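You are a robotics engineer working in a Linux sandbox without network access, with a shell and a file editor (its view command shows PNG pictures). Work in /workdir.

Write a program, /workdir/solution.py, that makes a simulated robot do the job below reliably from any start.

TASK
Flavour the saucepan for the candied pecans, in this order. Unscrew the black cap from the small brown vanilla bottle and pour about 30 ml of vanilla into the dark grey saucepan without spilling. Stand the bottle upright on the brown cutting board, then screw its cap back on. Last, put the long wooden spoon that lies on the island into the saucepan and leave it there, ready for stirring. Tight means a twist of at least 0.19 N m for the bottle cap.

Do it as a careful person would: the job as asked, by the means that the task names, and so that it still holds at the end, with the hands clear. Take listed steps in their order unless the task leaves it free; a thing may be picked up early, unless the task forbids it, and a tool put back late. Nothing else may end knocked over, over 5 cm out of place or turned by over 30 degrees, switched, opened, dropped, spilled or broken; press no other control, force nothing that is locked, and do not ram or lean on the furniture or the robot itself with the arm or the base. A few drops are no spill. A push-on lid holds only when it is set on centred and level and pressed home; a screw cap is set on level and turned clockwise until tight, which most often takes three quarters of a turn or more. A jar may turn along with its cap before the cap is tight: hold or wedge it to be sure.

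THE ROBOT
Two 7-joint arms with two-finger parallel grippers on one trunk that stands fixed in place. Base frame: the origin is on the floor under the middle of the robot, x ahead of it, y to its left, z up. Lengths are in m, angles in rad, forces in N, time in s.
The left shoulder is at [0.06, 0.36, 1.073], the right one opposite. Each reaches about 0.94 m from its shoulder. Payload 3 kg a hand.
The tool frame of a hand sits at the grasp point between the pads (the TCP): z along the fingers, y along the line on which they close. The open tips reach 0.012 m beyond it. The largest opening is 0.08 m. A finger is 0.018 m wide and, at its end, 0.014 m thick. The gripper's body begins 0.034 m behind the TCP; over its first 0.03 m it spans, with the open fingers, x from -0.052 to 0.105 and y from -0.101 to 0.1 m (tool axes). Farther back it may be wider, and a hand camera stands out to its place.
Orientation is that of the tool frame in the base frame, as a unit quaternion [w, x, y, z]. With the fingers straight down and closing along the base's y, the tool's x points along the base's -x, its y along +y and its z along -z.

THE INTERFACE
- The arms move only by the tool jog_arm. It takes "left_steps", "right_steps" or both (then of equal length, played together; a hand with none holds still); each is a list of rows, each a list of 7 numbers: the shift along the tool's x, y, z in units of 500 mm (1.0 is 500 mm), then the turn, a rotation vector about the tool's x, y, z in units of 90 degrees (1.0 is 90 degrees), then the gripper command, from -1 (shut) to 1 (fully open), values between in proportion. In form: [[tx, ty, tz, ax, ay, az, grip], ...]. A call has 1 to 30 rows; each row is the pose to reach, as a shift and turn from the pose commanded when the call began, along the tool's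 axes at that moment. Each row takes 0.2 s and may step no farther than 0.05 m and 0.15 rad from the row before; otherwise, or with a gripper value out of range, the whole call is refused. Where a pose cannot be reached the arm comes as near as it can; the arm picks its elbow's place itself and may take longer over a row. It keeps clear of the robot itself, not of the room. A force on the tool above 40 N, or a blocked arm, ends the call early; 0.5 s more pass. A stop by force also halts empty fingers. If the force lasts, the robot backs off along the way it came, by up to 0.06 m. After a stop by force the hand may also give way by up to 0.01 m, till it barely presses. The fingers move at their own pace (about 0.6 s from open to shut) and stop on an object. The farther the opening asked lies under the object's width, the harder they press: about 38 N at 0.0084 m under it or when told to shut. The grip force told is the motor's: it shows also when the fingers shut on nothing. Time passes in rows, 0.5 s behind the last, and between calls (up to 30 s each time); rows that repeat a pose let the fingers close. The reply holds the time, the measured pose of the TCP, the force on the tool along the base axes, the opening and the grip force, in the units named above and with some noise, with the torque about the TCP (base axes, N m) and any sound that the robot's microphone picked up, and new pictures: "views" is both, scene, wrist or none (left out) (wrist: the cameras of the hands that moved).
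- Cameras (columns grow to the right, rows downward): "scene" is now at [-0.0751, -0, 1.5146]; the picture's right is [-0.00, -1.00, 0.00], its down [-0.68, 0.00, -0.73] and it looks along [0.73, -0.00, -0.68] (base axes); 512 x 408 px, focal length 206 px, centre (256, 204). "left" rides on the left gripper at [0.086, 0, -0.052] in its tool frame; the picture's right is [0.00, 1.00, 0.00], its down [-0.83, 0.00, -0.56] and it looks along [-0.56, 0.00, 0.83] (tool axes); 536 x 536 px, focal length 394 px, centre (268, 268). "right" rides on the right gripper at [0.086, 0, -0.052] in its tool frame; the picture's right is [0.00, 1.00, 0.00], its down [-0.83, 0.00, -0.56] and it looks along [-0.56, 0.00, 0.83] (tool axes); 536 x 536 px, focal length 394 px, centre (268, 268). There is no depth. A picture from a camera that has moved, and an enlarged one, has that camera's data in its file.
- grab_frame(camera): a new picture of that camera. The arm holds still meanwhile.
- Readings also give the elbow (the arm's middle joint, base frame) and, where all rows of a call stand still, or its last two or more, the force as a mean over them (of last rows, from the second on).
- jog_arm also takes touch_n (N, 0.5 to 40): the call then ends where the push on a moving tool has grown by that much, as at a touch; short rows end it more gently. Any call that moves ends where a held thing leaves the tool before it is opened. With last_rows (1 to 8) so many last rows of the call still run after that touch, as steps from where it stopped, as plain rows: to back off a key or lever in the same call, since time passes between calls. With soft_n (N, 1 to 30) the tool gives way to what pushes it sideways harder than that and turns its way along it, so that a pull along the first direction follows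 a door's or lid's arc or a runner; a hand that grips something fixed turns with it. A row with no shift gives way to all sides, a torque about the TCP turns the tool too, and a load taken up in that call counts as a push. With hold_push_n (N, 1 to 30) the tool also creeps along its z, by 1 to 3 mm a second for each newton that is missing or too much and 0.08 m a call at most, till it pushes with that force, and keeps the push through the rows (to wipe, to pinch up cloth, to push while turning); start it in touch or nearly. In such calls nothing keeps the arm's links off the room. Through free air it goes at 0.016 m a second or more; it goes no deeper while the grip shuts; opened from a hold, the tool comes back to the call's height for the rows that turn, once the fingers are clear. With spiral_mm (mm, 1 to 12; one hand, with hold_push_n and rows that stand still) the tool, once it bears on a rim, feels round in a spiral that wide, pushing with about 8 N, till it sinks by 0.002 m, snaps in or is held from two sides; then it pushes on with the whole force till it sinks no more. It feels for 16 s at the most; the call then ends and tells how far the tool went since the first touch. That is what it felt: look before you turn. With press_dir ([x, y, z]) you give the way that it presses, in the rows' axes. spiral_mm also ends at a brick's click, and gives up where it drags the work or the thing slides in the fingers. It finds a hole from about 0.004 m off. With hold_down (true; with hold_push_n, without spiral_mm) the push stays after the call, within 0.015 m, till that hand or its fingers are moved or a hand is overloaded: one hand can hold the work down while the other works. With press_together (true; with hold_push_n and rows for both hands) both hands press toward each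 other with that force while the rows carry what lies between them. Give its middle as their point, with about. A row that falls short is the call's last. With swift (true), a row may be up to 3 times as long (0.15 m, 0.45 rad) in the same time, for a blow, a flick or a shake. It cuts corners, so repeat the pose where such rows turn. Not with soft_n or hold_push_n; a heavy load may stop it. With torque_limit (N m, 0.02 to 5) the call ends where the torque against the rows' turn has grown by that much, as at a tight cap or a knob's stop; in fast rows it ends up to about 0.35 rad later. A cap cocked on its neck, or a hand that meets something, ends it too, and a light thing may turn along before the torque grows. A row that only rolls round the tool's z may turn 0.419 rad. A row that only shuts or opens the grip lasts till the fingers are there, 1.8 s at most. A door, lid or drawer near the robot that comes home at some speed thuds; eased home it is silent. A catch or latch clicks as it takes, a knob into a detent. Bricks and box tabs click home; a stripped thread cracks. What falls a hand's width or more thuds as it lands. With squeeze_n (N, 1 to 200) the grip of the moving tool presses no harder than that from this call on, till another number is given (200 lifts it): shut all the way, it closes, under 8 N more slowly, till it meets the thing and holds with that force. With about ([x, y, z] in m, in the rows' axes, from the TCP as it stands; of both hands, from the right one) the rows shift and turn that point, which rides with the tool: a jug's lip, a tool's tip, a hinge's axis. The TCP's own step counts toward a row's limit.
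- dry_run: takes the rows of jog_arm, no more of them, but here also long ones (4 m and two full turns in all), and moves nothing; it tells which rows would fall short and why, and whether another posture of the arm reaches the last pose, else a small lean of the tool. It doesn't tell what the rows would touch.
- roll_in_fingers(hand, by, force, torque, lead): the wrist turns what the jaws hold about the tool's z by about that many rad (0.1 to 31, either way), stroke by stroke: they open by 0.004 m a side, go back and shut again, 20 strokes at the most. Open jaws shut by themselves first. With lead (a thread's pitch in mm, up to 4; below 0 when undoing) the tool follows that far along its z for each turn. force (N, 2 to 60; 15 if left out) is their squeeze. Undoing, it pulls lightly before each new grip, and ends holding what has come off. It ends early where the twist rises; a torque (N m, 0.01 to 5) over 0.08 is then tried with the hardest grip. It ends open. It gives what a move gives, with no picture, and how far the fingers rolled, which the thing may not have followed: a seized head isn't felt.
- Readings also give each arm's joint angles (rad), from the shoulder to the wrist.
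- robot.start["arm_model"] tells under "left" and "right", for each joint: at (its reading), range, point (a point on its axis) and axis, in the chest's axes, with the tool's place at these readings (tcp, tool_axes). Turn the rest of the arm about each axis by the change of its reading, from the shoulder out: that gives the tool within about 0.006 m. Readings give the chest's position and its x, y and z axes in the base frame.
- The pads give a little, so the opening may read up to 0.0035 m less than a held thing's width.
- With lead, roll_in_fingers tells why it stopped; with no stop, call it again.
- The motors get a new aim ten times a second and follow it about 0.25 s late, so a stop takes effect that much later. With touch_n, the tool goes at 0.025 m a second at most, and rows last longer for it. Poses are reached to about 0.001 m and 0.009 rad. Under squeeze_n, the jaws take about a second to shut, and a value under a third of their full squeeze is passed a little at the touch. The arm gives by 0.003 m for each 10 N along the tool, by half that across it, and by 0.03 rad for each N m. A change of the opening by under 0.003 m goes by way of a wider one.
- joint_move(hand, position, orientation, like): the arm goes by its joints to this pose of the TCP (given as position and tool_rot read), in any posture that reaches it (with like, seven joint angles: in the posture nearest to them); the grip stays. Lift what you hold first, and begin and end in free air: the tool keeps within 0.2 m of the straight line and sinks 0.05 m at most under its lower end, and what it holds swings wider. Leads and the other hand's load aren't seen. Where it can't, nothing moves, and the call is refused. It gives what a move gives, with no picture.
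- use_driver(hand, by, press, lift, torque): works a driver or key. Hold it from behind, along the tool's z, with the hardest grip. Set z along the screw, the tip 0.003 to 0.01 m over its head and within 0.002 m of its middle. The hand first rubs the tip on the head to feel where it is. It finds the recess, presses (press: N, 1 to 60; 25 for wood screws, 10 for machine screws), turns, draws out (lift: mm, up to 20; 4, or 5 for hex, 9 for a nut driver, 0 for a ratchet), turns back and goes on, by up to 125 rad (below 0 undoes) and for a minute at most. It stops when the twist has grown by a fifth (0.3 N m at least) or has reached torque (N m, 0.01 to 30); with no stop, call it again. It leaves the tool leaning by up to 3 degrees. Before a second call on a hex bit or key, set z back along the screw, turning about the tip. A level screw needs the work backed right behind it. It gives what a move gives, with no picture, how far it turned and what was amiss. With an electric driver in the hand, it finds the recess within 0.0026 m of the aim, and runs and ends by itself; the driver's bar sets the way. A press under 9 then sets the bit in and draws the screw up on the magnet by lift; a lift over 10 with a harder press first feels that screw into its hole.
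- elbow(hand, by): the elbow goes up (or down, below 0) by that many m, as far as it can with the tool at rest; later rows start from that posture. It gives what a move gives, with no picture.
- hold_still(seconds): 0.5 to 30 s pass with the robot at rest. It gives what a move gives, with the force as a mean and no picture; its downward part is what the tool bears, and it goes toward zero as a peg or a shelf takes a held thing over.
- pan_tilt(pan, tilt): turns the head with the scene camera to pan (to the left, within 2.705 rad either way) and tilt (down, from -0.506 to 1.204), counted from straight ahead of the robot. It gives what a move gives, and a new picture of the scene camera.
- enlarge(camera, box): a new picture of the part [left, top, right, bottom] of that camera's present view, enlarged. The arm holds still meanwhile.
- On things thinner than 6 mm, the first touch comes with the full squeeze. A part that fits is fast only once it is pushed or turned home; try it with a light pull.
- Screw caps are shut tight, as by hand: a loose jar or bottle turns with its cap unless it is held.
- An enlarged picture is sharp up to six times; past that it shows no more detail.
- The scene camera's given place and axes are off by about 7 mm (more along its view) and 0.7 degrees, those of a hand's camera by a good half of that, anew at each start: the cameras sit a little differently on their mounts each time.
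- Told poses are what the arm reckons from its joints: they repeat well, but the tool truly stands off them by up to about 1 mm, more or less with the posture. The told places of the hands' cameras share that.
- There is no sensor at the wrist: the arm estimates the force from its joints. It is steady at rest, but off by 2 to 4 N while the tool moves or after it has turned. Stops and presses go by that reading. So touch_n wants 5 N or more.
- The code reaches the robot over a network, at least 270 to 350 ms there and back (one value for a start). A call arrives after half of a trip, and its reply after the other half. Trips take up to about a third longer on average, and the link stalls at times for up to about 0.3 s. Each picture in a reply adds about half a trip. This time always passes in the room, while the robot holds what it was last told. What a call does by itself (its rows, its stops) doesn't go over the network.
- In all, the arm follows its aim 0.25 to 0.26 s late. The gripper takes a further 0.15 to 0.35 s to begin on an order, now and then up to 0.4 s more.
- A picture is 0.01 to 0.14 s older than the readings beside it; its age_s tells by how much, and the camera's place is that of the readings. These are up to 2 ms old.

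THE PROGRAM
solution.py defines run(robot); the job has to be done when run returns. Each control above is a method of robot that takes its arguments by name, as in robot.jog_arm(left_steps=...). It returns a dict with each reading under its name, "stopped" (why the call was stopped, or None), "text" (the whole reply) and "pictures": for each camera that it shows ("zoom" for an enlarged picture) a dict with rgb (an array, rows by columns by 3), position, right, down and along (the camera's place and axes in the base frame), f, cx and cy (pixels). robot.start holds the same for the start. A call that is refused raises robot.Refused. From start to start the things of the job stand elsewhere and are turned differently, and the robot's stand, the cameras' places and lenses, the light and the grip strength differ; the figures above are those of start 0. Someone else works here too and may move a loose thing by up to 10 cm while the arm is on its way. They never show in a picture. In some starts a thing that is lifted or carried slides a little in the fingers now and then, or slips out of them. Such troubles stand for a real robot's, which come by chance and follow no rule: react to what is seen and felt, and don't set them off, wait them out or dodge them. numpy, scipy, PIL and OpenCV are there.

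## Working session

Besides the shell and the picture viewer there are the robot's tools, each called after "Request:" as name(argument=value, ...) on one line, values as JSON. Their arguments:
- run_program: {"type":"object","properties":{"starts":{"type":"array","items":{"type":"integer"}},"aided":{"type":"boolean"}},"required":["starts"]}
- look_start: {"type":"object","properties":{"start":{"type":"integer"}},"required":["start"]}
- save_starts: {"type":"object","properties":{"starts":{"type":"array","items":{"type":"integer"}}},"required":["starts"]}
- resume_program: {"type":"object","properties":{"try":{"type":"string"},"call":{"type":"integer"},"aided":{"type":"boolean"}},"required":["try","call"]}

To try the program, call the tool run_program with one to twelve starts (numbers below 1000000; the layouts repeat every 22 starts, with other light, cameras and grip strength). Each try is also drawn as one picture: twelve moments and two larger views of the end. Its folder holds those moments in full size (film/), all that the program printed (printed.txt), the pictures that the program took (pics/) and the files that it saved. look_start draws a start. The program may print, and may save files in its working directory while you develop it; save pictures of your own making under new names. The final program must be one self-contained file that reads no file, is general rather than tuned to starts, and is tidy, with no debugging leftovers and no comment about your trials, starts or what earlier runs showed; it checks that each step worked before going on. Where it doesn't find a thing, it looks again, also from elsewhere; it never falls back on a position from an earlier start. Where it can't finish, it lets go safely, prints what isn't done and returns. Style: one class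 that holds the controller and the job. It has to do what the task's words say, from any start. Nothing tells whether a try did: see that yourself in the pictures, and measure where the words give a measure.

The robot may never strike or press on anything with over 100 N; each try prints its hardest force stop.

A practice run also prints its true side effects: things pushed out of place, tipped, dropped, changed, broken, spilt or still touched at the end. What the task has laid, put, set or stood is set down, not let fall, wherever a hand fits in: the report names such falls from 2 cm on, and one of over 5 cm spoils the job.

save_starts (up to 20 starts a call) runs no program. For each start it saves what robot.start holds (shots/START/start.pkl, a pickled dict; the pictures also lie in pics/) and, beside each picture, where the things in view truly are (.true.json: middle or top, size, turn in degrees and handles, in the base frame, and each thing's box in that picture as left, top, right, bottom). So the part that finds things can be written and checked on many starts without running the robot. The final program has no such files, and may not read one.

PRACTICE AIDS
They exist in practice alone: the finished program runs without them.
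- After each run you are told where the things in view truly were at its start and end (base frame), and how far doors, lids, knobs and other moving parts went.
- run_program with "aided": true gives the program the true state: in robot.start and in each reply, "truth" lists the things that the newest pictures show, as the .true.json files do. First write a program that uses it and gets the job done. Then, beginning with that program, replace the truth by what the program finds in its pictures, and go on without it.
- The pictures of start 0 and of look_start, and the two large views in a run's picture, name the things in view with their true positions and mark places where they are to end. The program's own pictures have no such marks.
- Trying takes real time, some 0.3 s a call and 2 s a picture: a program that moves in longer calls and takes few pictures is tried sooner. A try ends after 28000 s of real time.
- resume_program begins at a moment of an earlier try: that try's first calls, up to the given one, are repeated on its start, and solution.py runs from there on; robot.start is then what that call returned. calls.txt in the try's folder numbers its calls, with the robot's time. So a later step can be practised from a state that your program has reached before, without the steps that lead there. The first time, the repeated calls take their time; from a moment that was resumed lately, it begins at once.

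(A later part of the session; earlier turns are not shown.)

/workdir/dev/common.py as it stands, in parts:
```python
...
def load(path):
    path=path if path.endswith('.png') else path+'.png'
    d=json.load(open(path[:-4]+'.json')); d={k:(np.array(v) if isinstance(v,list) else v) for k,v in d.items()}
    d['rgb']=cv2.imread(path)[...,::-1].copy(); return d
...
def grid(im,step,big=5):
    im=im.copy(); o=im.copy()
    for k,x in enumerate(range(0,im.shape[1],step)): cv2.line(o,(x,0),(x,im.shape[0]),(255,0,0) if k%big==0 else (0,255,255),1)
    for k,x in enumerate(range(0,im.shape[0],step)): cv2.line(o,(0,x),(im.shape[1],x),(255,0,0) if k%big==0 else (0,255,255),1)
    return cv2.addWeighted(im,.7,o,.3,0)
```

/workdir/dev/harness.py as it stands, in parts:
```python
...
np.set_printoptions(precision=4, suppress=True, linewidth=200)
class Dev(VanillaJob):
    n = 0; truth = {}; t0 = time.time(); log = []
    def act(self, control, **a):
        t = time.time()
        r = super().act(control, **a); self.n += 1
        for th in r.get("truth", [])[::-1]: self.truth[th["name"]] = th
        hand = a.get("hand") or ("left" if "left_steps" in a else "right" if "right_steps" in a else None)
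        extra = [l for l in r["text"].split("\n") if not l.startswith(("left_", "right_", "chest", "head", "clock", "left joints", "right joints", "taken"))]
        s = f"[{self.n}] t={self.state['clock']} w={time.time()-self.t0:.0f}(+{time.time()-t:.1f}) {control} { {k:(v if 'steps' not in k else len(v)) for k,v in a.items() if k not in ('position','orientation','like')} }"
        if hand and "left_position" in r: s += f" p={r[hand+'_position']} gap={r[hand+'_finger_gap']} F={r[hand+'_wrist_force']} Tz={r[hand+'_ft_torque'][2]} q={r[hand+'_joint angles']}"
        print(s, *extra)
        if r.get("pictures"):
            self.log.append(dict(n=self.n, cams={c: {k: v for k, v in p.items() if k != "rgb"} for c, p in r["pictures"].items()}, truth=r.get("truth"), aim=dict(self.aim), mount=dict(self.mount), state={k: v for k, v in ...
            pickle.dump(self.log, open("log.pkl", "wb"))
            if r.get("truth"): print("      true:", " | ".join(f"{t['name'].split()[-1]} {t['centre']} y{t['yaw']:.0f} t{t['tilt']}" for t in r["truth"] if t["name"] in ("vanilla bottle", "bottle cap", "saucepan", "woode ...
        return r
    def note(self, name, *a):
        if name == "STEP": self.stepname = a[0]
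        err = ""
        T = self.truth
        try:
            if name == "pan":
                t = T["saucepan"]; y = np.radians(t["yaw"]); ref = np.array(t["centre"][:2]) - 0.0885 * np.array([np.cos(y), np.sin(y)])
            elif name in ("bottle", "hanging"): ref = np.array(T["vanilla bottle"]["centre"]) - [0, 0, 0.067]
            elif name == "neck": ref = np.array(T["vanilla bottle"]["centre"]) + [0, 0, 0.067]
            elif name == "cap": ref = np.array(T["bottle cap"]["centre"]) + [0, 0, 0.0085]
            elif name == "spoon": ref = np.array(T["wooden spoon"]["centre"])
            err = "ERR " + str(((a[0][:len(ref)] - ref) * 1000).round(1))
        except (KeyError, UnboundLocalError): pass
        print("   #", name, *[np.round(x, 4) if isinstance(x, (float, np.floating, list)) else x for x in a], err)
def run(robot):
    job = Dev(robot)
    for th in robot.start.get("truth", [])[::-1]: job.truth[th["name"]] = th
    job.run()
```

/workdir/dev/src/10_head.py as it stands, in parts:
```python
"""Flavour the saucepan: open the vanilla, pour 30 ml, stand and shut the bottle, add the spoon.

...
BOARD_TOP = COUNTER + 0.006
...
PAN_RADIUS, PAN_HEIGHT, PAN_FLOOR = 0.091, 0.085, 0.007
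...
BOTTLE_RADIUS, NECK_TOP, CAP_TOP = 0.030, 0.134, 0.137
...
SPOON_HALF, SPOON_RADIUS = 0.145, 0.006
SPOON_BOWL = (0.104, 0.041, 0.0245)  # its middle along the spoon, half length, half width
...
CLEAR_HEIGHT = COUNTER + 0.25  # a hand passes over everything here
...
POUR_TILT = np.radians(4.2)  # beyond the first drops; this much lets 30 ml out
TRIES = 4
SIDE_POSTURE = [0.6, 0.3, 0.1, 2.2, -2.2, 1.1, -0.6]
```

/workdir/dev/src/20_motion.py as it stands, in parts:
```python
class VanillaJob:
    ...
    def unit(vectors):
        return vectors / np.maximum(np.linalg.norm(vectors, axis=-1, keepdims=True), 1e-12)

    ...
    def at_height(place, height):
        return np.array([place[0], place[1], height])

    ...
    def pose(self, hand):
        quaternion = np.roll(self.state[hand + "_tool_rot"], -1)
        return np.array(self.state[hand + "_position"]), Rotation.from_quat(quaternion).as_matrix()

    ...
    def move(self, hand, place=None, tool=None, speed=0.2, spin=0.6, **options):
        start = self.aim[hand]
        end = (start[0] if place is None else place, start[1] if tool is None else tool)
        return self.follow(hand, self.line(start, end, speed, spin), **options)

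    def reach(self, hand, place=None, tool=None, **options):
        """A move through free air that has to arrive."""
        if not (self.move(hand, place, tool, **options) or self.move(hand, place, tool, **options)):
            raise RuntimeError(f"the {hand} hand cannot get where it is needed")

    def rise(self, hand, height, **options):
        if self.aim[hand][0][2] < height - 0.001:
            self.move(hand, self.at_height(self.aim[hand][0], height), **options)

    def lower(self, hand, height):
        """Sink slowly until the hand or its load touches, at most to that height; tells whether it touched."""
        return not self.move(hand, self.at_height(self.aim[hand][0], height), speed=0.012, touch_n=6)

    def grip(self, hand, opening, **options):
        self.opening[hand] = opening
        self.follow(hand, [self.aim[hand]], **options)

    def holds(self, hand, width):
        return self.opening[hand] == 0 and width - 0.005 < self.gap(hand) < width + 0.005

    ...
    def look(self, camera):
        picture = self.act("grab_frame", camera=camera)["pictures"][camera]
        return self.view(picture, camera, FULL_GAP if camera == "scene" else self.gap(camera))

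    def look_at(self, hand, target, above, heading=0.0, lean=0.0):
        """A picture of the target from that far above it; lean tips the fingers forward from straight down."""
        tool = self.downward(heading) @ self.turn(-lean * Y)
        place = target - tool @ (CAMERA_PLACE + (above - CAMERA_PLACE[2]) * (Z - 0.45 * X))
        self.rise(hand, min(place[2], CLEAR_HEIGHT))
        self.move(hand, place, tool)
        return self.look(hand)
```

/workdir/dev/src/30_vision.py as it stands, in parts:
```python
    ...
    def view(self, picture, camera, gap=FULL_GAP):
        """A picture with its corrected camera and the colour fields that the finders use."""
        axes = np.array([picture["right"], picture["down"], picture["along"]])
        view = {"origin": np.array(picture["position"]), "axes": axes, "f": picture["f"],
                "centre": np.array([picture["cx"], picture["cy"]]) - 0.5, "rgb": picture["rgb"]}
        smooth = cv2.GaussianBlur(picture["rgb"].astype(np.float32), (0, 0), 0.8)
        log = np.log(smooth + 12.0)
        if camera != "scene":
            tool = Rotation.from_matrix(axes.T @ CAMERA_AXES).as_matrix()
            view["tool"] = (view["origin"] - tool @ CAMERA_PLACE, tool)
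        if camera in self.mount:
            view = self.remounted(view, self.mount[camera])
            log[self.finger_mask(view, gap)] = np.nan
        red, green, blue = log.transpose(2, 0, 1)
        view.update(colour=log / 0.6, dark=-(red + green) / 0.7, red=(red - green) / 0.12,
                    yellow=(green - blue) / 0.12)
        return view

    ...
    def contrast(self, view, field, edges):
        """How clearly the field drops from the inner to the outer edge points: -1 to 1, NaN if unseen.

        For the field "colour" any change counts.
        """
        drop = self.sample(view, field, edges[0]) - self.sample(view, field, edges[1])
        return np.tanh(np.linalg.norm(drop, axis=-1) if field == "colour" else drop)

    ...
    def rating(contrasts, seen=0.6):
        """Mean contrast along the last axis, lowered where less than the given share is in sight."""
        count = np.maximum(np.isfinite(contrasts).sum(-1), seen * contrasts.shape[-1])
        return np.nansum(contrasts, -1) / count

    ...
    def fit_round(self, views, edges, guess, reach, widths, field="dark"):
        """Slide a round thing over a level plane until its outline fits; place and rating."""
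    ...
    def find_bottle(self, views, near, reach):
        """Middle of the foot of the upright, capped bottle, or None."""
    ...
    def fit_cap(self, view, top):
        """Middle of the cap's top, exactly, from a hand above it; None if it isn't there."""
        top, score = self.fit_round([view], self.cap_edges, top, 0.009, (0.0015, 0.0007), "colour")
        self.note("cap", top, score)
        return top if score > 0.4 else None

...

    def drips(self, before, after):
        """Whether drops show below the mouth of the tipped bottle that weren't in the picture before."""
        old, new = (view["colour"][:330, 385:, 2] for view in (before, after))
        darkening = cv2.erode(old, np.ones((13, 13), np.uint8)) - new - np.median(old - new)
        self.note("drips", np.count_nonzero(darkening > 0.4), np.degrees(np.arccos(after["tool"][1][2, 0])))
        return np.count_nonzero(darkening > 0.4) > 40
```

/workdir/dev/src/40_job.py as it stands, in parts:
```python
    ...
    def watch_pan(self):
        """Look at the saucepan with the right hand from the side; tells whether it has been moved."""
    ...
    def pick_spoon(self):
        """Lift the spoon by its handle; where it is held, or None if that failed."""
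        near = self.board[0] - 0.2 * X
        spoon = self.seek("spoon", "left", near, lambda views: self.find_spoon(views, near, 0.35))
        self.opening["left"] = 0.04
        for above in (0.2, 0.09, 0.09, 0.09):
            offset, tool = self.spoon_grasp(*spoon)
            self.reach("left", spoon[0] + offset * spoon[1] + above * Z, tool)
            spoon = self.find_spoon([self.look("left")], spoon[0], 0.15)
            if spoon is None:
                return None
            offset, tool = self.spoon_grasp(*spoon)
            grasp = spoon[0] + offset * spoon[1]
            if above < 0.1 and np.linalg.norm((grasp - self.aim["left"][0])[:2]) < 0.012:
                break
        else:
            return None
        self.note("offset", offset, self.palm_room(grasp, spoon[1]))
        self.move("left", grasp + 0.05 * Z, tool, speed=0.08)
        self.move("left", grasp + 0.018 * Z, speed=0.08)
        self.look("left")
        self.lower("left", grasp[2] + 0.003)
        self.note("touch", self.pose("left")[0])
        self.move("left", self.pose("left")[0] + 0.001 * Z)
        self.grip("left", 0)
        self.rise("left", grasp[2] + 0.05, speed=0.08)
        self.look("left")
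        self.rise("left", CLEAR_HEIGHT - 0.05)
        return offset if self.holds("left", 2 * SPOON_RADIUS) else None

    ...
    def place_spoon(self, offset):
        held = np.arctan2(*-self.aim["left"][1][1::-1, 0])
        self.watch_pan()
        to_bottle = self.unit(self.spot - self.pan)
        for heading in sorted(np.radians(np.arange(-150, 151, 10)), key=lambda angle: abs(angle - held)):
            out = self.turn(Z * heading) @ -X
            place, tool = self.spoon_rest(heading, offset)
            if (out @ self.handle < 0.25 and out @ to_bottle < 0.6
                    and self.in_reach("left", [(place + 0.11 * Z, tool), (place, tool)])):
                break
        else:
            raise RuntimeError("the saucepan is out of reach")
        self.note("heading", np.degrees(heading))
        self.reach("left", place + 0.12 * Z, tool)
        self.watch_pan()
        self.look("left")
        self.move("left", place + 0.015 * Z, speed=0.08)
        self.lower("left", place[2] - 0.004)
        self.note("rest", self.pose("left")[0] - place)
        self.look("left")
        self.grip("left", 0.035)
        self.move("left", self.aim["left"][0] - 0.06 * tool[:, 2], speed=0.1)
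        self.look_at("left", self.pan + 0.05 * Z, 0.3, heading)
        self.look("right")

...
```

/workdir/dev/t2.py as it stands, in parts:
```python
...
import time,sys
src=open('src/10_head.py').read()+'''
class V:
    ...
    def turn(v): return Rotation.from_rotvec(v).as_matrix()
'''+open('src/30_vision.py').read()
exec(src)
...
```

View /tmp/a.png

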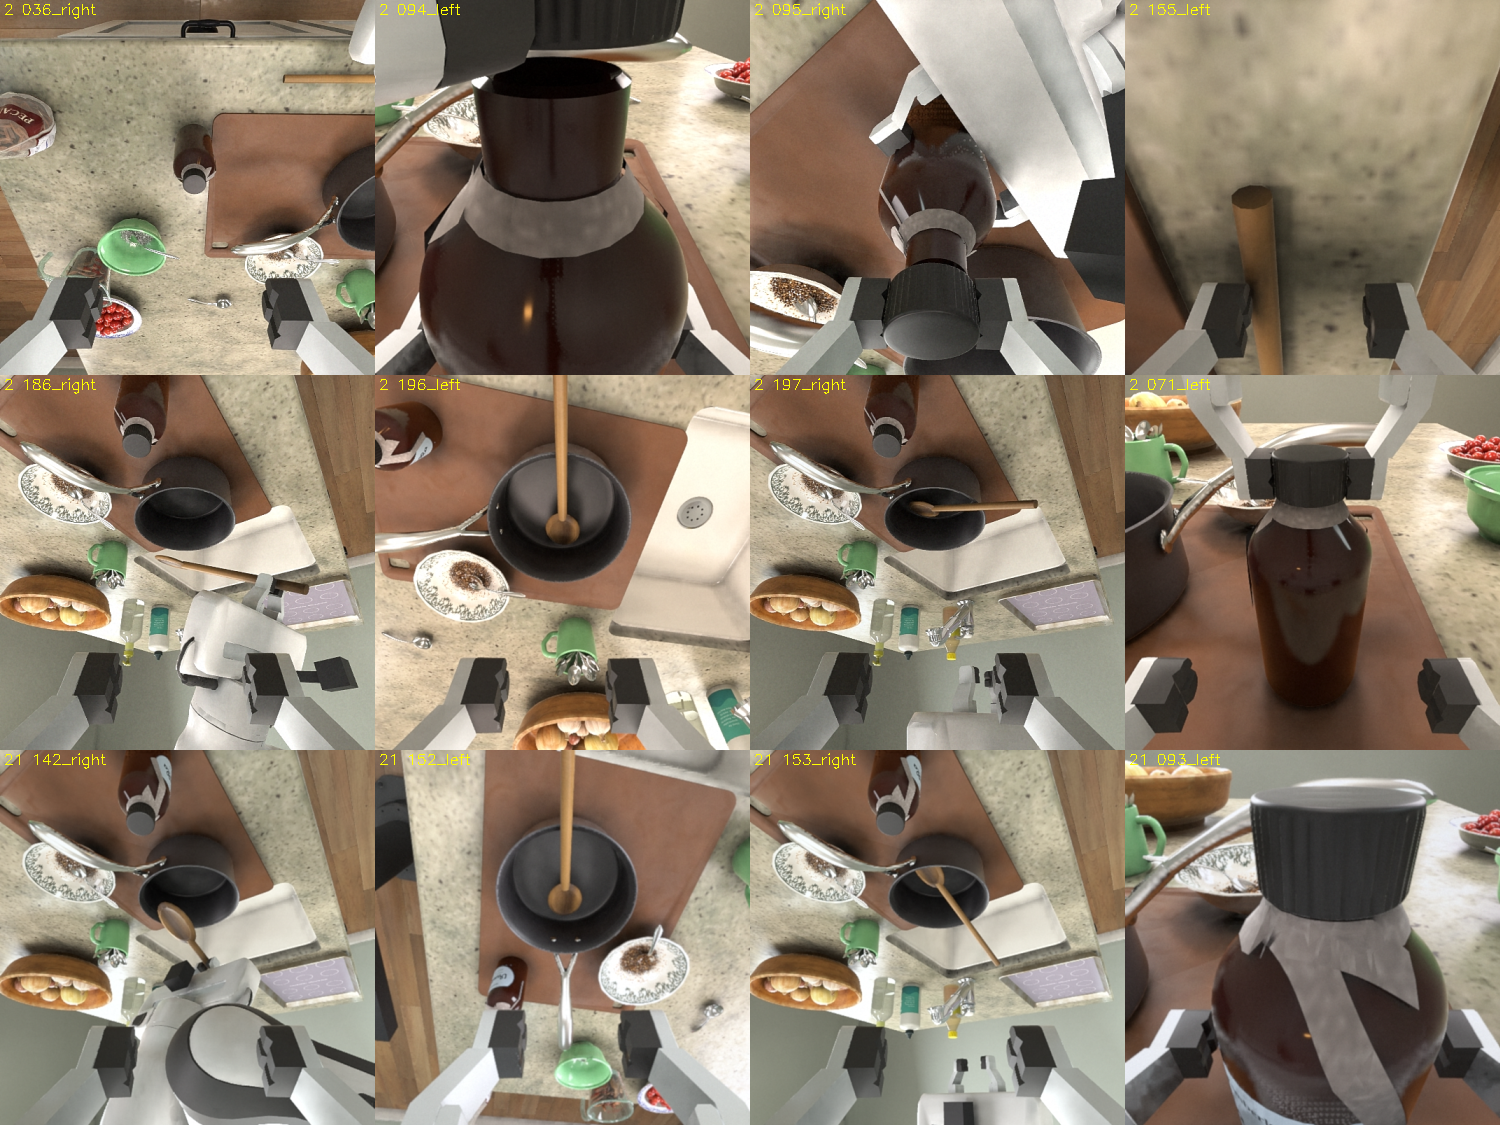

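```bash
cd /workdir/dev; python3 - <<'E'
p='src/30_vision.py'; s=open(p).read()
s=s.replace('''    def drips(self''','''    def rate_spoons(self, view, middles, ways, width):
        """How well the spoon, at any slope, fits the picture for each of the middles and directions."""
        middle, length, breadth = SPOON_BOWL
        along = np.append(np.linspace(-0.135, 0.05, 10), middle + length * np.linspace(-0.6, 0.8, 6))[:, None]
        half = np.maximum(SPOON_RADIUS, breadth * np.sqrt(np.maximum(1 - ((along - middle) / length) ** 2, 0)))
        middles, ways = (vectors.reshape(-1, 1, 3) for vectors in np.broadcast_arrays(middles, ways))
        spine = middles + along * ways
        aside = self.unit(np.cross(ways, spine - view["origin"]))
        flat = (aside * self.unit(np.cross(ways, Z))).sum(-1, keepdims=True)
        radius = np.sqrt((half * flat) ** 2 + SPOON_RADIUS ** 2 * (1 - flat ** 2))
        ends = np.repeat([-1.0, 1.0], 3)[:, None] * ways
        edges = [np.concatenate([spine + (radius + margin) * aside, spine - (radius + margin) * aside,
                                 middles + (SPOON_HALF + 1.5 * margin) * ends], 1) for margin in (-width, width)]
        return self.rating(self.contrast(view, "yellow", edges), 0.8)

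    def held_spoon(self, view):
        """How far from its middle toward the bowl the left hand holds the spoon, and how far it dips."""
        place, tool = self.pose("left")
        offsets, dips = (grid.reshape(-1, 1) for grid in np.meshgrid(np.arange(-0.14, 0.1, 0.003),
                                                                     np.arange(-0.4, 0.41, 0.02)))
        ways = np.sin(dips) * tool[:, 2] - np.cos(dips) * tool[:, 0]
        middles = place + SPOON_DEPTH * tool[:, 2] - offsets * ways
        aside = self.unit(np.cross(tool[:, 0], place - view["origin"]))
        scores = np.max([self.rate_spoons(view, middles + error * aside, ways, 0.004)
                         for error in np.linspace(-0.006, 0.006, 7)], 0)
        best = scores.argmax()
        self.note("spoon", middles[best], offsets[best], dips[best], scores[best])
        return (offsets[best, 0], dips[best, 0]) if scores[best] > 0.3 else None

    def spoon_in_pan(self, view):
        """Whether the spoon's bowl is on the saucepan's floor and its handle on the rim."""
        angles, depths, sides = (grid.reshape(-1, 1) for grid in np.meshgrid(
            np.radians(np.arange(0, 360, 3)), np.arange(0.03, 0.09, 0.01), np.arange(-0.04, 0.041, 0.004)))
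        level = np.cos(angles) * X + np.sin(angles) * Y
        tips = self.pan + depths * level + sides * np.cross(Z, level) + (PAN_FLOOR + 0.003) * Z
        ways = self.unit((depths + np.sqrt(PAN_RADIUS ** 2 - sides ** 2)) * level - PAN_HEIGHT * Z)
        scores = self.rate_spoons(view, tips - SPOON_HALF * ways, ways, 0.004)
        self.note("spoon", (tips - SPOON_HALF * ways)[scores.argmax()], scores.max())
        return scores.max() > 0.6

    def drips(self''')
open(p,'w').write(s)
p='src/10_head.py'; s=open(p).read()
s=s.replace("TRIES = 4","SPOON_DEPTH = 0.007  # the held spoon's axis lies this far beyond the TCP\nTRIES = 8")
open(p,'w').write(s)
E
cat > replay.py <<'E'
import sys,glob,pickle,types,importlib.util
sys.path.insert(0,'/workdir/dev')
from common import *
np.set_printoptions(precision=4,suppress=True,linewidth=200)
src=''.join(open(f).read() for f in sorted(glob.glob('/workdir/dev/src/*.py')))+open('/workdir/dev/harness.py').read()
M=types.ModuleType('M'); exec(src,M.__dict__); M.OUT=sys.stdout
globals().update({k:v for k,v in M.__dict__.items() if k.isupper()})
def pics(run):
    """yield (name, job, view, truth) for each picture of a run"""
    d='/workdir/runs/'+run; log=pickle.load(open(d+'/log.pkl','rb'))
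    fs=[f for f in sorted(glob.glob(d+'/pics/*.png')) if '/000_' not in f]
    P={f:json.load(open(f[:-4]+'.json')) for f in fs}; T={}
    for e in log:
        for t in (e['truth'] or [])[::-1]: T[t['name']]=t
        for c,cam in e['cams'].items():
            f=next(f for f in fs if f.endswith(c+'.png') and np.allclose(P[f]['position'],cam['position'],atol=2e-4)); fs=fs[fs.index(f)+1:] if len(e['cams'])==1 else [g for g in fs if g!=f]
            yield f.split('/')[-1][:-4],e,dict(cam,file=f),dict(T),c
def setup(e,cam,T,c):
    job=M.Dev(types.SimpleNamespace(start=e['state'])); job.mount=e['mount']; job.aim=e['aim']; job.truth=T
    job.__dict__.update(e.get('known',{}))
    cam=dict(cam,rgb=cv2.imread(cam['file'])[...,::-1].copy())
    if 'saucepan' in T:
        t=T['saucepan']; y=np.radians(t['yaw']); job.truepan=np.array([t['centre'][0]-0.0885*np.cos(y),t['centre'][1]-0.0885*np.sin(y),0.921])
        if getattr(job,'pan',None) is None: job.pan=job.truepan
    return job,job.view(cam,c,e['state'].get(c+'_finger_gap',0.08))
def get(run,name):
    for n,e,cam,T,c in pics(run):
        if n.startswith(name): return setup(e,cam,T,c)
E
python3 - <<'E'
p='/workdir/dev/harness.py'; s=open(p).read()
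s=s.replace("class Dev(VanillaJob):","OUT = None\ndef out(*a):\n    global OUT\n    OUT = OUT or open('dev.txt', 'w')\n    print(*a, file=OUT, flush=True)\nclass Dev(VanillaJob):")
i=s.index("class Dev"); s=s[:i]+s[i:].replace("print(","out(")
s=s.replace('step=getattr(self, "stepname", "")','step=getattr(self, "stepname", ""), known={k: getattr(self, k) for k in ("pan", "bottle", "board", "spot", "handle") if hasattr(self, k)}')
s=s.replace("def run(robot):\n    job = Dev(robot)","def run(robot):\n    job = JOB(robot)").replace("def run(robot):\n    job = JOB","JOB = Dev\ndef run(robot):\n    job = JOB")
open(p,'w').write(s)
E
cat > /tmp/q.py <<'E'
from replay import *
import time
for r,n in (('015_start2','186'),('015_start21','142'),('015_start2','181'),('015_start21','138')):
    j,v=get(r,n); t=time.time(); print(j.held_spoon(v),time.time()-t)
for r,n in (('015_start2','196'),('015_start2','197'),('015_start21','152'),('015_start21','153'),('014_start2','126'),('015_start2','186'),('015_start21','142')):
    j,v=get(r,n); t=time.time(); print(j.spoon_in_pan(v),time.time()-t)
j,v=get('015_start2','039'); f=j.find_bottle([v],np.array([0.65,-0.1,0.915]),0.15)
print(j.fit_round([v],j.bottle_edges,np.array([0.65,-0.097,0.915]),0.002,(0.004,)))
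E
PYTHONPATH=. python3 /tmp/q.py; ./mos 2 1 015_start2 039 043
```

```text
Traceback (most recent call last):
  File "/tmp/q.py", line 1, in <module>
    from replay import *
  File "/workdir/dev/replay.py", line 3, in <module>
    from common import *
  File "/workdir/dev/common.py", line 9, in <module>
    import cv2
ModuleNotFoundError: No module named 'cv2'
```

View /tmp/a.png

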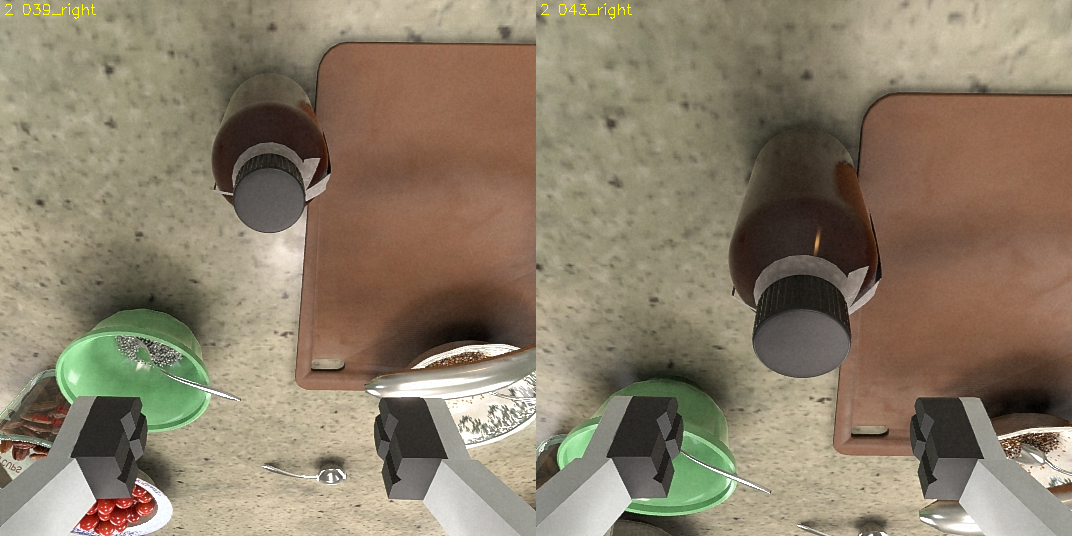

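```bash
cd /workdir/dev; python3 - <<'E'
p='src/30_vision.py'; s=open(p).read()
s=s.replace('top, 0.009, (0.0015, 0.0007), "colour")','top, 0.03, (0.002, 0.0007), "colour")').replace("return top if score > 0.4 else None","return top if score > 0.55 else None")
open(p,'w').write(s)
E
echo 'j.fit_cap(v,f+0.137*Z)' >> /tmp/q.py; cp /tmp/q.py q.py; python3 q.py
```

```text
   # spoon [0.693  0.2237 1.1045] [-0.122] [0.04] 0.7444 ERR [ 15.    2.7 -13.5]
(np.float64(-0.122), np.float64(0.04000000000000037)) 0.2118968963623047
   # spoon [0.6217 0.3287 1.1197] [0.01] [0.06] 0.4711 ERR [ 0.7 -4.3  0.7]
(np.float64(0.01000000000000012), np.float64(0.060000000000000386)) 0.16594457626342773
   # spoon [0.5578 0.2033 1.0877] [-0.071] [0.28] 0.2063 ERR [ -3.2 -33.7 -19.3]
None 0.18702220916748047
   # spoon [0.4522 0.1862 1.1063] [0.016] [-0.1] 0.5049 ERR [ 0.2  2.2 -0.7]
(np.float64(0.016000000000000125), np.float64(-0.09999999999999976)) 0.16601967811584473
   # spoon [0.6741 0.2219 0.9988] 0.8703 ERR [-5.9  1.9  4.8]
True 0.15704345703125
   # spoon [0.6758 0.2131 0.9987] 0.7802 ERR [-4.2 -6.9  4.7]
True 0.09629058837890625
   # spoon [0.6196 0.333  0.9987] 0.8978 ERR [-1.4  1.   2.7]
True 0.1026465892791748
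   # spoon [0.6228 0.3419 1.0022] 0.7437 ERR [1.8 9.9 6.2]
True 0.0985555648803711
   # spoon [0.6879 0.2842 1.006 ] 0.5402 ERR [-23.1  33.2  -6. ]
False 0.09993433952331543
   # spoon [0.7323 0.2827 0.9969] 0.2931 ERR [  54.3   61.7 -121.1]
False 0.12151288986206055
   # spoon [0.6752 0.3368 1.0049] 0.3735 ERR [  54.2    3.8 -114.1]
False 0.09710311889648438
   # bottle [ 0.629 -0.101  0.915] [0.203  0.2296 0.2423 0.2634 0.2835 0.4849] ERR [-21.  -4.   0.]
(array([ 0.652, -0.099,  0.915]), np.float64(0.5145553322725518))
   # cap [ 0.6517 -0.098   1.052 ] 0.8847 ERR [ 1.7 -1.  -0.5]
```

```bash
cd /workdir/dev; python3 - <<'E'
p='src/20_motion.py'; s=open(p).read()
s=s.replace('''        """Sink slowly until the hand or its load touches, at most to that height; tells whether it touched."""
        return not self.move(hand, self.at_height(self.aim[hand][0], height), speed=0.012, touch_n=6)
''','''        """Sink slowly to that height or until a touch.  An early touch counts only if it comes twice."""
        goal, tool = self.at_height(self.aim[hand][0], height), self.aim[hand][1]
        for attempt in range(3):
            before = self.aim[hand][0][2]
            self.move(hand, goal, tool, speed=0.012, touch_n=7)
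            now = self.aim[hand][0][2]
            self.aim[hand] = (self.at_height(goal, now), tool)
            if now < height + 0.005 or (attempt and before - now < 0.003):
                break
''')
open(p,'w').write(s)
p='src/40_job.py'; s=open(p).read()
s=s.replace('''        self.move("left", grasp + 0.05 * Z, tool, speed=0.08)
        self.move("left", grasp + 0.018 * Z, speed=0.08)
        self.look("left")
''','''        self.move("left", grasp + 0.03 * Z, tool, speed=0.08)
        if not self.spoon_still_there(self.look("left"), *spoon):
            return None
''')
s=s.replace('''        self.rise("left", grasp[2] + 0.05, speed=0.08)
        self.look("left")
        self.rise("left", CLEAR_HEIGHT - 0.05)
''','''        self.rise("left", BOARD_TOP + CAP_TOP + 0.025, speed=0.08)
        self.look("left")
''')
s=s.replace('''        self.reach("left", place + 0.12 * Z, tool)
        self.watch_pan()
''','''        self.reach("left", place + 0.11 * Z, tool)
        self.held_spoon(self.look("right"))
''')
s=s.replace('''        self.look_at("left", self.pan + 0.05 * Z, 0.3, heading)
''','''        self.spoon_in_pan(self.look_at("left", self.pan + 0.05 * Z, 0.3, heading))
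''')
s=s.replace('''        self.grip("left", 0.035)
''','''        self.note("holds", self.holds("left", 2 * SPOON_RADIUS))
        self.grip("left", 0.035)
''')
open(p,'w').write(s)
p='src/30_vision.py'; s=open(p).read()
s=s.replace("def rate_spoons(self, view, middles, ways, width):","def rate_spoons(self, view, middles, ways, width, seen=0.8):")
s=s.replace('return self.rating(self.contrast(view, "yellow", edges), 0.8)\n\n    def held','return self.rating(self.contrast(view, "yellow", edges), seen)\n\n    def held')
s=s.replace("np.append(np.linspace(-0.135, 0.05, 10), middle + length * np.linspace(-0.6, 0.8, 6))[:, None]","np.linspace(-0.96, 0.94, 28)[:, None] * SPOON_HALF")
s=s.replace("np.repeat([-1.0, 1.0], 3)","np.repeat([-1.0, 1.0], 4)")
s=s.replace('''    def held_spoon(self''','''    def spoon_still_there(self, view, middle, way):
        """Whether a close picture, which shows only a part of the spoon, has it where it lay."""
        shifts = (np.arange(-0.1, 0.101, 0.003)[:, None, None] * way
                  + np.arange(-0.003, 0.0031, 0.001)[:, None] * np.cross(Z, way)).reshape(-1, 3)
        scores = self.rate_spoons(view, middle + shifts, way, 0.003, 0.4)
        there = scores[np.abs(shifts @ way) < 0.012].max()
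        self.note("spoon", middle + shifts[scores.argmax()], there, scores.max())
        return there > max(0.6, scores.max() - 0.04)

    def held_spoon(self''')
open(p,'w').write(s)
E
python3 q.py | grep '#'; ./build
```

```text
   # spoon [0.6823 0.2218 1.1158] [-0.107] [0.] 0.7525 ERR [ 4.3  0.8 -2.2]
   # spoon [0.6213 0.3311 1.1215] [0.013] [0.08] 0.4056 ERR [ 0.3 -1.9  2.5]
   # spoon [0.5564 0.1867 1.0856] [-0.056] [0.4] 0.1792 ERR [ -4.6 -50.3 -21.4]
   # spoon [0.4522 0.1862 1.1063] [0.016] [-0.1] 0.4867 ERR [ 0.2  2.2 -0.7]
   # spoon [0.6741 0.2219 0.9988] 0.8673 ERR [-5.9  1.9  4.8]
   # spoon [0.6758 0.2131 0.9987] 0.7935 ERR [-4.2 -6.9  4.7]
   # spoon [0.6196 0.333  0.9987] 0.8996 ERR [-1.4  1.   2.7]
   # spoon [0.6223 0.3417 1.0021] 0.7726 ERR [1.3 9.7 6.1]
   # spoon [0.7051 0.267  0.9956] 0.551 ERR [ -5.9  16.  -16.4]
   # spoon [0.7326 0.1479 1.0076] 0.184 ERR [  54.6  -73.1 -110.4]
   # spoon [0.6744 0.3355 1.0043] 0.3849 ERR [  53.4    2.5 -114.7]
   # bottle [ 0.629 -0.101  0.915] [0.203  0.2296 0.2423 0.2634 0.2835 0.4849] ERR [-21.  -4.   0.]
   # cap [ 0.6517 -0.098   1.052 ] 0.8847 ERR [ 1.7 -1.  -0.5]
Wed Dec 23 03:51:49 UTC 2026
```

Request:
run_program(starts=[1,3,5,8,9,13,16,18,20,0], aided=true)

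```text
start 1: the program ran to its end; ended at 230 s after 115 calls; force stops 0; side effects: none; picture: runs/016_start1/film.png
truly, at the start (base frame, m): vanilla bottle middle [0.733, -0.29, 0.982], turned 4.0 degrees; saucepan middle [0.748, 0.139, 0.988], turned -80.0 degrees; cutting board top [0.772, 0.156, 0.921], turned 90.0 degrees; wooden spoon middle [0.538, 0.113, 0.921], turned -81.0 degrees; bottle cap middle [0.733, -0.29, 1.044], turned 4.0 degrees; bag of pecans middle [0.61, -0.365, 0.97]
truly, at the end (base frame, m): vanilla bottle middle [0.671, 0.038, 0.988], turned 2.0 degrees; saucepan middle [0.748, 0.14, 0.988], turned -80.0 degrees; cutting board top [0.772, 0.156, 0.921], turned 90.0 degrees; wooden spoon middle [0.723, 0.283, 0.996], turned -80.0 degrees; bottle cap middle [0.671, 0.038, 1.05], turned 61.0 degrees; cutting board middle [0.772, 0.156, 0.918], turned 89.0 degrees; tasting spoon middle [1.007, 0.31, 0.971], turned 101.0 degrees; tasting spoon middle [1.013, 0.298, 0.972], turned -112.0 degrees; tasting spoon middle [1.01, 0.312, 0.971], turned 52.0 degrees; tasting spoon middle [1.016, 0.302, 0.971], turned -63.0 degrees; teaspoon middle [0.895, 0.136, 0.956], turned -77.0 degrees; tasting spoon middle [1.016, 0.31, 0.972], turned -6.0 degrees; patterned bowl middle [0.896, 0.089, 0.946], turned 100.0 degrees; green mug middle [1.012, 0.29, 0.958], turned -84.0 degrees
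truly, parts that move: island top drawer slides from 0 (shut) to 390 (open) mm: 0 at the start, 0 to 0 on the way, 0 at the end

start 3: the program ran to its end; ended at 220 s after 106 calls; force stops 0; side effects: none; picture: runs/016_start3/film.png
truly, at the start (base frame, m): vanilla bottle middle [0.53, -0.287, 0.982], turned -70.0 degrees; saucepan middle [0.698, 0.089, 0.988], turned -80.0 degrees; cutting board top [0.722, 0.106, 0.921], turned 90.0 degrees; wooden spoon middle [0.479, 0.231, 0.921], turned -94.0 degrees; bottle cap middle [0.53, -0.287, 1.044], turned -71.0 degrees
truly, at the end (base frame, m): vanilla bottle middle [0.622, -0.013, 0.988], turned -76.0 degrees; saucepan middle [0.698, 0.09, 0.988], turned -80.0 degrees; cutting board top [0.722, 0.106, 0.921], turned 90.0 degrees; wooden spoon middle [0.683, 0.232, 0.995], turned -90.0 degrees; bottle cap middle [0.622, -0.013, 1.05], turned -125.0 degrees; cutting board middle [0.722, 0.106, 0.918], turned 89.0 degrees; tasting spoon middle [0.957, 0.259, 0.971], turned 101.0 degrees; tasting spoon middle [0.964, 0.248, 0.972], turned -112.0 degrees; tasting spoon middle [0.96, 0.262, 0.971], turned 52.0 degrees; tasting spoon middle [0.966, 0.252, 0.971], turned -63.0 degrees; teaspoon middle [0.845, 0.085, 0.956], turned -77.0 degrees; tasting spoon middle [0.966, 0.26, 0.972], turned -6.0 degrees; patterned bowl middle [0.846, 0.039, 0.946], turned 100.0 degrees; green mug middle [0.962, 0.24, 0.958], turned -84.0 degrees
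truly, parts that move: island top drawer slides from 0 (shut) to 390 (open) mm: 0 at the start, 0 to 0 on the way, 0 at the end

start 5: the program ran to its end; ended at 220 s after 103 calls; force stops 0; side effects: none; picture: runs/016_start5/film.png
truly, at the start (base frame, m): vanilla bottle middle [0.708, -0.226, 0.982], turned 159.0 degrees; saucepan middle [0.748, 0.089, 0.988], turned -80.0 degrees; cutting board top [0.772, 0.106, 0.921], turned 90.0 degrees; wooden spoon middle [0.554, 0.117, 0.921], turned 83.0 degrees; bottle cap middle [0.708, -0.226, 1.044], turned 159.0 degrees; bag of pecans middle [0.61, -0.415, 0.97]
truly, at the end (base frame, m): vanilla bottle middle [0.669, -0.023, 0.988], turned 155.0 degrees; saucepan middle [0.748, 0.089, 0.988], turned -80.0 degrees; cutting board top [0.772, 0.106, 0.921], turned 90.0 degrees; wooden spoon middle [0.677, 0.167, 0.995], turned 10.0 degrees; bottle cap middle [0.669, -0.023, 1.05], turned -147.0 degrees; cutting board middle [0.772, 0.106, 0.918], turned 89.0 degrees; teaspoon middle [0.895, 0.085, 0.956], turned -77.0 degrees; patterned bowl middle [0.896, 0.039, 0.946], turned 100.0 degrees
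truly, parts that move: island top drawer slides from 0 (shut) to 390 (open) mm: 0 at the start, 0 to 0 on the way, 0 at the end

start 8: the program ran to its end; ended at 42 s after 26 calls; force stops 0; side effects: vanilla tipped; picture: runs/016_start8/film.png
truly, at the start (base frame, m): vanilla bottle middle [0.698, -0.15, 0.982], turned 142.0 degrees; saucepan middle [0.798, 0.139, 0.988], turned -80.0 degrees; cutting board top [0.822, 0.156, 0.921], turned 90.0 degrees; wooden spoon middle [0.593, 0.223, 0.921], turned 88.0 degrees; bottle cap middle [0.698, -0.15, 1.044], turned 142.0 degrees; bag of pecans middle [0.66, -0.365, 0.97]
truly, at the end (base frame, m): vanilla bottle middle [0.715, 0.003, 0.951], turned 177.0 degrees; saucepan middle [0.798, 0.139, 0.988], turned -80.0 degrees; wooden spoon middle [0.593, 0.223, 0.921], turned 88.0 degrees; bottle cap middle [0.718, 0.065, 0.951], turned 177.0 degrees; cutting board middle [0.822, 0.156, 0.918], turned 89.0 degrees; teaspoon middle [0.945, 0.135, 0.956], turned -77.0 degrees; patterned bowl middle [0.946, 0.089, 0.946], turned 100.0 degrees; island top drawer middle [0.754, -0.07, 0.752], slid to 0.0 (shut 0.0, open 0.39)
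truly, parts that move: island top drawer slides from 0 (shut) to 390 (open) mm: 0 at the start, 0 to 0 on the way, 0 at the end
Not done: the bottle is nowhere to be seen

start 9: the program ran to its end; ended at 212 s after 103 calls; force stops 0; side effects: none; picture: runs/016_start9/film.png
truly, at the start (base frame, m): vanilla bottle middle [0.543, -0.182, 0.982], turned 168.0 degrees; saucepan middle [0.548, 0.089, 0.988], turned -80.0 degrees; cutting board top [0.572, 0.106, 0.921], turned 90.0 degrees; wooden spoon middle [0.34, 0.072, 0.921], turned 95.0 degrees; bottle cap middle [0.543, -0.182, 1.044], turned 168.0 degrees; sugar spoon middle [0.656, -0.234, 0.962], turned -88.0 degrees; small green bowl middle [0.656, -0.262, 0.949], turned 90.0 degrees
truly, at the end (base frame, m): vanilla bottle middle [0.474, -0.015, 0.988], turned 177.0 degrees; saucepan middle [0.549, 0.089, 0.988], turned -80.0 degrees; cutting board top [0.572, 0.106, 0.921], turned 90.0 degrees; wooden spoon middle [0.484, 0.167, 0.992], turned 10.0 degrees; bottle cap middle [0.474, -0.015, 1.05], turned -126.0 degrees; cutting board middle [0.572, 0.106, 0.918], turned 89.0 degrees; teaspoon middle [0.695, 0.086, 0.956], turned -77.0 degrees; patterned bowl middle [0.696, 0.039, 0.946], turned 100.0 degrees
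truly, parts that move: island top drawer slides from 0 (shut) to 390 (open) mm: 0 at the start, 0 to 0 on the way, 0 at the end

start 13: the program ran to its end; ended at 250 s after 119 calls; force stops 0; side effects: none; picture: runs/016_start13/film.png
truly, at the start (base frame, m): vanilla bottle middle [0.538, -0.075, 0.982], turned 90.0 degrees; saucepan middle [0.748, 0.089, 0.988], turned -80.0 degrees; cutting board top [0.772, 0.106, 0.921], turned 90.0 degrees; wooden spoon middle [0.55, 0.13, 0.921], turned 90.0 degrees; bottle cap middle [0.538, -0.075, 1.044], turned 90.0 degrees; bag of pecans middle [0.61, -0.415, 0.97]; sugar spoon middle [0.856, -0.234, 0.962], turned -88.0 degrees; small green bowl middle [0.856, -0.262, 0.949], turned 90.0 degrees
truly, at the end (base frame, m): vanilla bottle middle [0.666, -0.027, 0.988], turned 88.0 degrees; saucepan middle [0.748, 0.089, 0.988], turned -80.0 degrees; cutting board top [0.772, 0.106, 0.921], turned 90.0 degrees; wooden spoon middle [0.678, 0.165, 0.995], turned 11.0 degrees; bottle cap middle [0.666, -0.027, 1.05], turned 145.0 degrees; cutting board middle [0.772, 0.106, 0.918], turned 89.0 degrees; teaspoon middle [0.895, 0.086, 0.956], turned -77.0 degrees; patterned bowl middle [0.896, 0.039, 0.946], turned 100.0 degrees
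truly, parts that move: island top drawer slides from 0 (shut) to 390 (open) mm: 0 at the start, 0 to 0 on the way, 0 at the end

start 16: the program ran to its end; ended at 219 s after 103 calls; force stops 0; side effects: none; picture: runs/016_start16/film.png
truly, at the start (base frame, m): vanilla bottle middle [0.497, -0.072, 0.982], turned -80.0 degrees; saucepan middle [0.698, 0.089, 0.988], turned -80.0 degrees; cutting board top [0.722, 0.106, 0.921], turned 90.0 degrees; wooden spoon middle [0.5, 0.13, 0.921], turned 90.0 degrees; bottle cap middle [0.497, -0.072, 1.044], turned -80.0 degrees; bag of pecans middle [0.56, -0.415, 0.97]; small green bowl middle [0.806, -0.262, 0.949], turned 90.0 degrees; sugar spoon middle [0.806, -0.234, 0.962], turned -88.0 degrees
truly, at the end (base frame, m): vanilla bottle middle [0.622, -0.023, 0.988], turned -80.0 degrees; saucepan middle [0.698, 0.089, 0.988], turned -80.0 degrees; cutting board top [0.722, 0.106, 0.921], turned 90.0 degrees; wooden spoon middle [0.629, 0.167, 0.995], turned 10.0 degrees; bottle cap middle [0.622, -0.023, 1.05], turned -24.0 degrees; cutting board middle [0.722, 0.106, 0.918], turned 89.0 degrees; teaspoon middle [0.845, 0.086, 0.956], turned -77.0 degrees; patterned bowl middle [0.846, 0.039, 0.946], turned 100.0 degrees
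truly, parts that move: island top drawer slides from 0 (shut) to 390 (open) mm: 0 at the start, 0 to 0 on the way, 0 at the end

start 18: the program ran to its end; ended at 54 s after 35 calls; force stops 0; side effects: vanilla tipped; picture: runs/016_start18/film.png
truly, at the start (base frame, m): vanilla bottle middle [0.583, -0.247, 0.982], turned -157.0 degrees; saucepan middle [0.748, 0.039, 0.988], turned -80.0 degrees; cutting board top [0.772, 0.056, 0.921], turned 90.0 degrees; wooden spoon middle [0.545, -0.029, 0.921], turned -100.0 degrees; bottle cap middle [0.583, -0.247, 1.044], turned -157.0 degrees; bag of pecans middle [0.61, -0.465, 0.97]; small green bowl middle [0.856, -0.313, 0.949], turned 90.0 degrees; sugar spoon middle [0.856, -0.285, 0.962], turned -88.0 degrees
truly, at the end (base frame, m): vanilla bottle middle [0.651, -0.092, 0.951], turned 3.0 degrees; saucepan middle [0.748, 0.039, 0.988], turned -80.0 degrees; wooden spoon middle [0.545, -0.029, 0.921], turned -100.0 degrees; bottle cap middle [0.648, -0.03, 0.951], turned 3.0 degrees; cutting board middle [0.772, 0.056, 0.918], turned 89.0 degrees; teaspoon middle [0.895, 0.035, 0.956], turned -77.0 degrees; patterned bowl middle [0.896, -0.011, 0.946], turned 100.0 degrees; island top drawer middle [0.704, -0.17, 0.752], slid to 0.0 (shut 0.0, open 0.39)
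truly, parts that move: island top drawer slides from 0 (shut) to 390 (open) mm: 0 at the start, 0 to 0 on the way, 0 at the end
Not done: the bottle is nowhere to be seen

start 20: the program ran to its end; ended at 239 s after 108 calls; force stops 0; side effects: none; picture: runs/016_start20/film.png
truly, at the start (base frame, m): vanilla bottle middle [0.69, -0.271, 0.982], turned 78.0 degrees; saucepan middle [0.798, 0.089, 0.988], turned -80.0 degrees; cutting board top [0.822, 0.106, 0.921], turned 90.0 degrees; wooden spoon middle [0.578, 0.291, 0.921], turned -95.0 degrees; bottle cap middle [0.69, -0.271, 1.044], turned 78.0 degrees
truly, at the end (base frame, m): vanilla bottle middle [0.719, -0.021, 0.988], turned 78.0 degrees; saucepan middle [0.799, 0.091, 0.988], turned -79.0 degrees; cutting board top [0.822, 0.106, 0.921], turned 90.0 degrees; wooden spoon middle [0.78, 0.227, 0.993], turned -89.0 degrees; cutting board middle [0.822, 0.106, 0.918], turned 89.0 degrees; bottle cap middle [0.719, -0.021, 1.05], turned -86.0 degrees; teaspoon middle [0.945, 0.085, 0.956], turned -77.0 degrees; patterned bowl middle [0.946, 0.039, 0.946], turned 100.0 degrees; tasting spoon middle [1.064, 0.248, 0.972], turned -112.0 degrees; tasting spoon middle [1.057, 0.259, 0.971], turned 101.0 degrees; tasting spoon middle [1.066, 0.252, 0.971], turned -63.0 degrees; tasting spoon middle [1.06, 0.262, 0.971], turned 52.0 degrees; tasting spoon middle [1.066, 0.26, 0.972], turned -6.0 degrees; green mug middle [1.062, 0.24, 0.958], turned -84.0 degrees
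truly, parts that move: island top drawer slides from 0 (shut) to 390 (open) mm: 0 at the start, 0 to 0 on the way, 0 at the end

start 0: the program ran to its end; ended at 207 s after 104 calls; force stops 0; side effects: none; picture: runs/016_start0/film.png
truly, at the start (base frame, m): vanilla bottle middle [0.687, -0.226, 0.982], turned -179.0 degrees; saucepan middle [0.798, 0.039, 0.988], turned -80.0 degrees; cutting board top [0.822, 0.056, 0.921], turned 90.0 degrees; wooden spoon middle [0.6, 0.139, 0.921], turned -85.0 degrees; bottle cap middle [0.687, -0.226, 1.044], turned -179.0 degrees
truly, at the end (base frame, m): vanilla bottle middle [0.722, -0.077, 0.988], turned 180.0 degrees; saucepan middle [0.798, 0.039, 0.988], turned -80.0 degrees; cutting board top [0.822, 0.056, 0.921], turned 90.0 degrees; wooden spoon middle [0.785, 0.179, 0.994], turned -90.0 degrees; cutting board middle [0.822, 0.056, 0.918], turned 89.0 degrees; bottle cap middle [0.722, -0.077, 1.05], turned -123.0 degrees; tasting spoon middle [1.057, 0.209, 0.971], turned 101.0 degrees; tasting spoon middle [1.064, 0.198, 0.972], turned -112.0 degrees; teaspoon middle [0.945, 0.035, 0.956], turned -77.0 degrees; tasting spoon middle [1.06, 0.212, 0.971], turned 52.0 degrees; tasting spoon middle [1.066, 0.202, 0.971], turned -63.0 degrees; patterned bowl middle [0.946, -0.011, 0.946], turned 100.0 degrees; tasting spoon middle [1.066, 0.21, 0.972], turned -6.0 degrees; green mug middle [1.062, 0.19, 0.958], turned -84.0 degrees
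truly, parts that move: island top drawer slides from 0 (shut) to 390 (open) mm: 0 at the start, 0 to 0 on the way, 0 at the end
```

```bash
ls /workdir/runs
```

```text
003_start0
004_start14
005_start14
006_start14
007_start14
008_start14
009_start14
010_start14
011_start14
012_start14
014_start2
015_start2
015_start21
016_start0
016_start1
016_start13
016_start16
016_start18
016_start20
016_start3
016_start5
016_start8
016_start9
```

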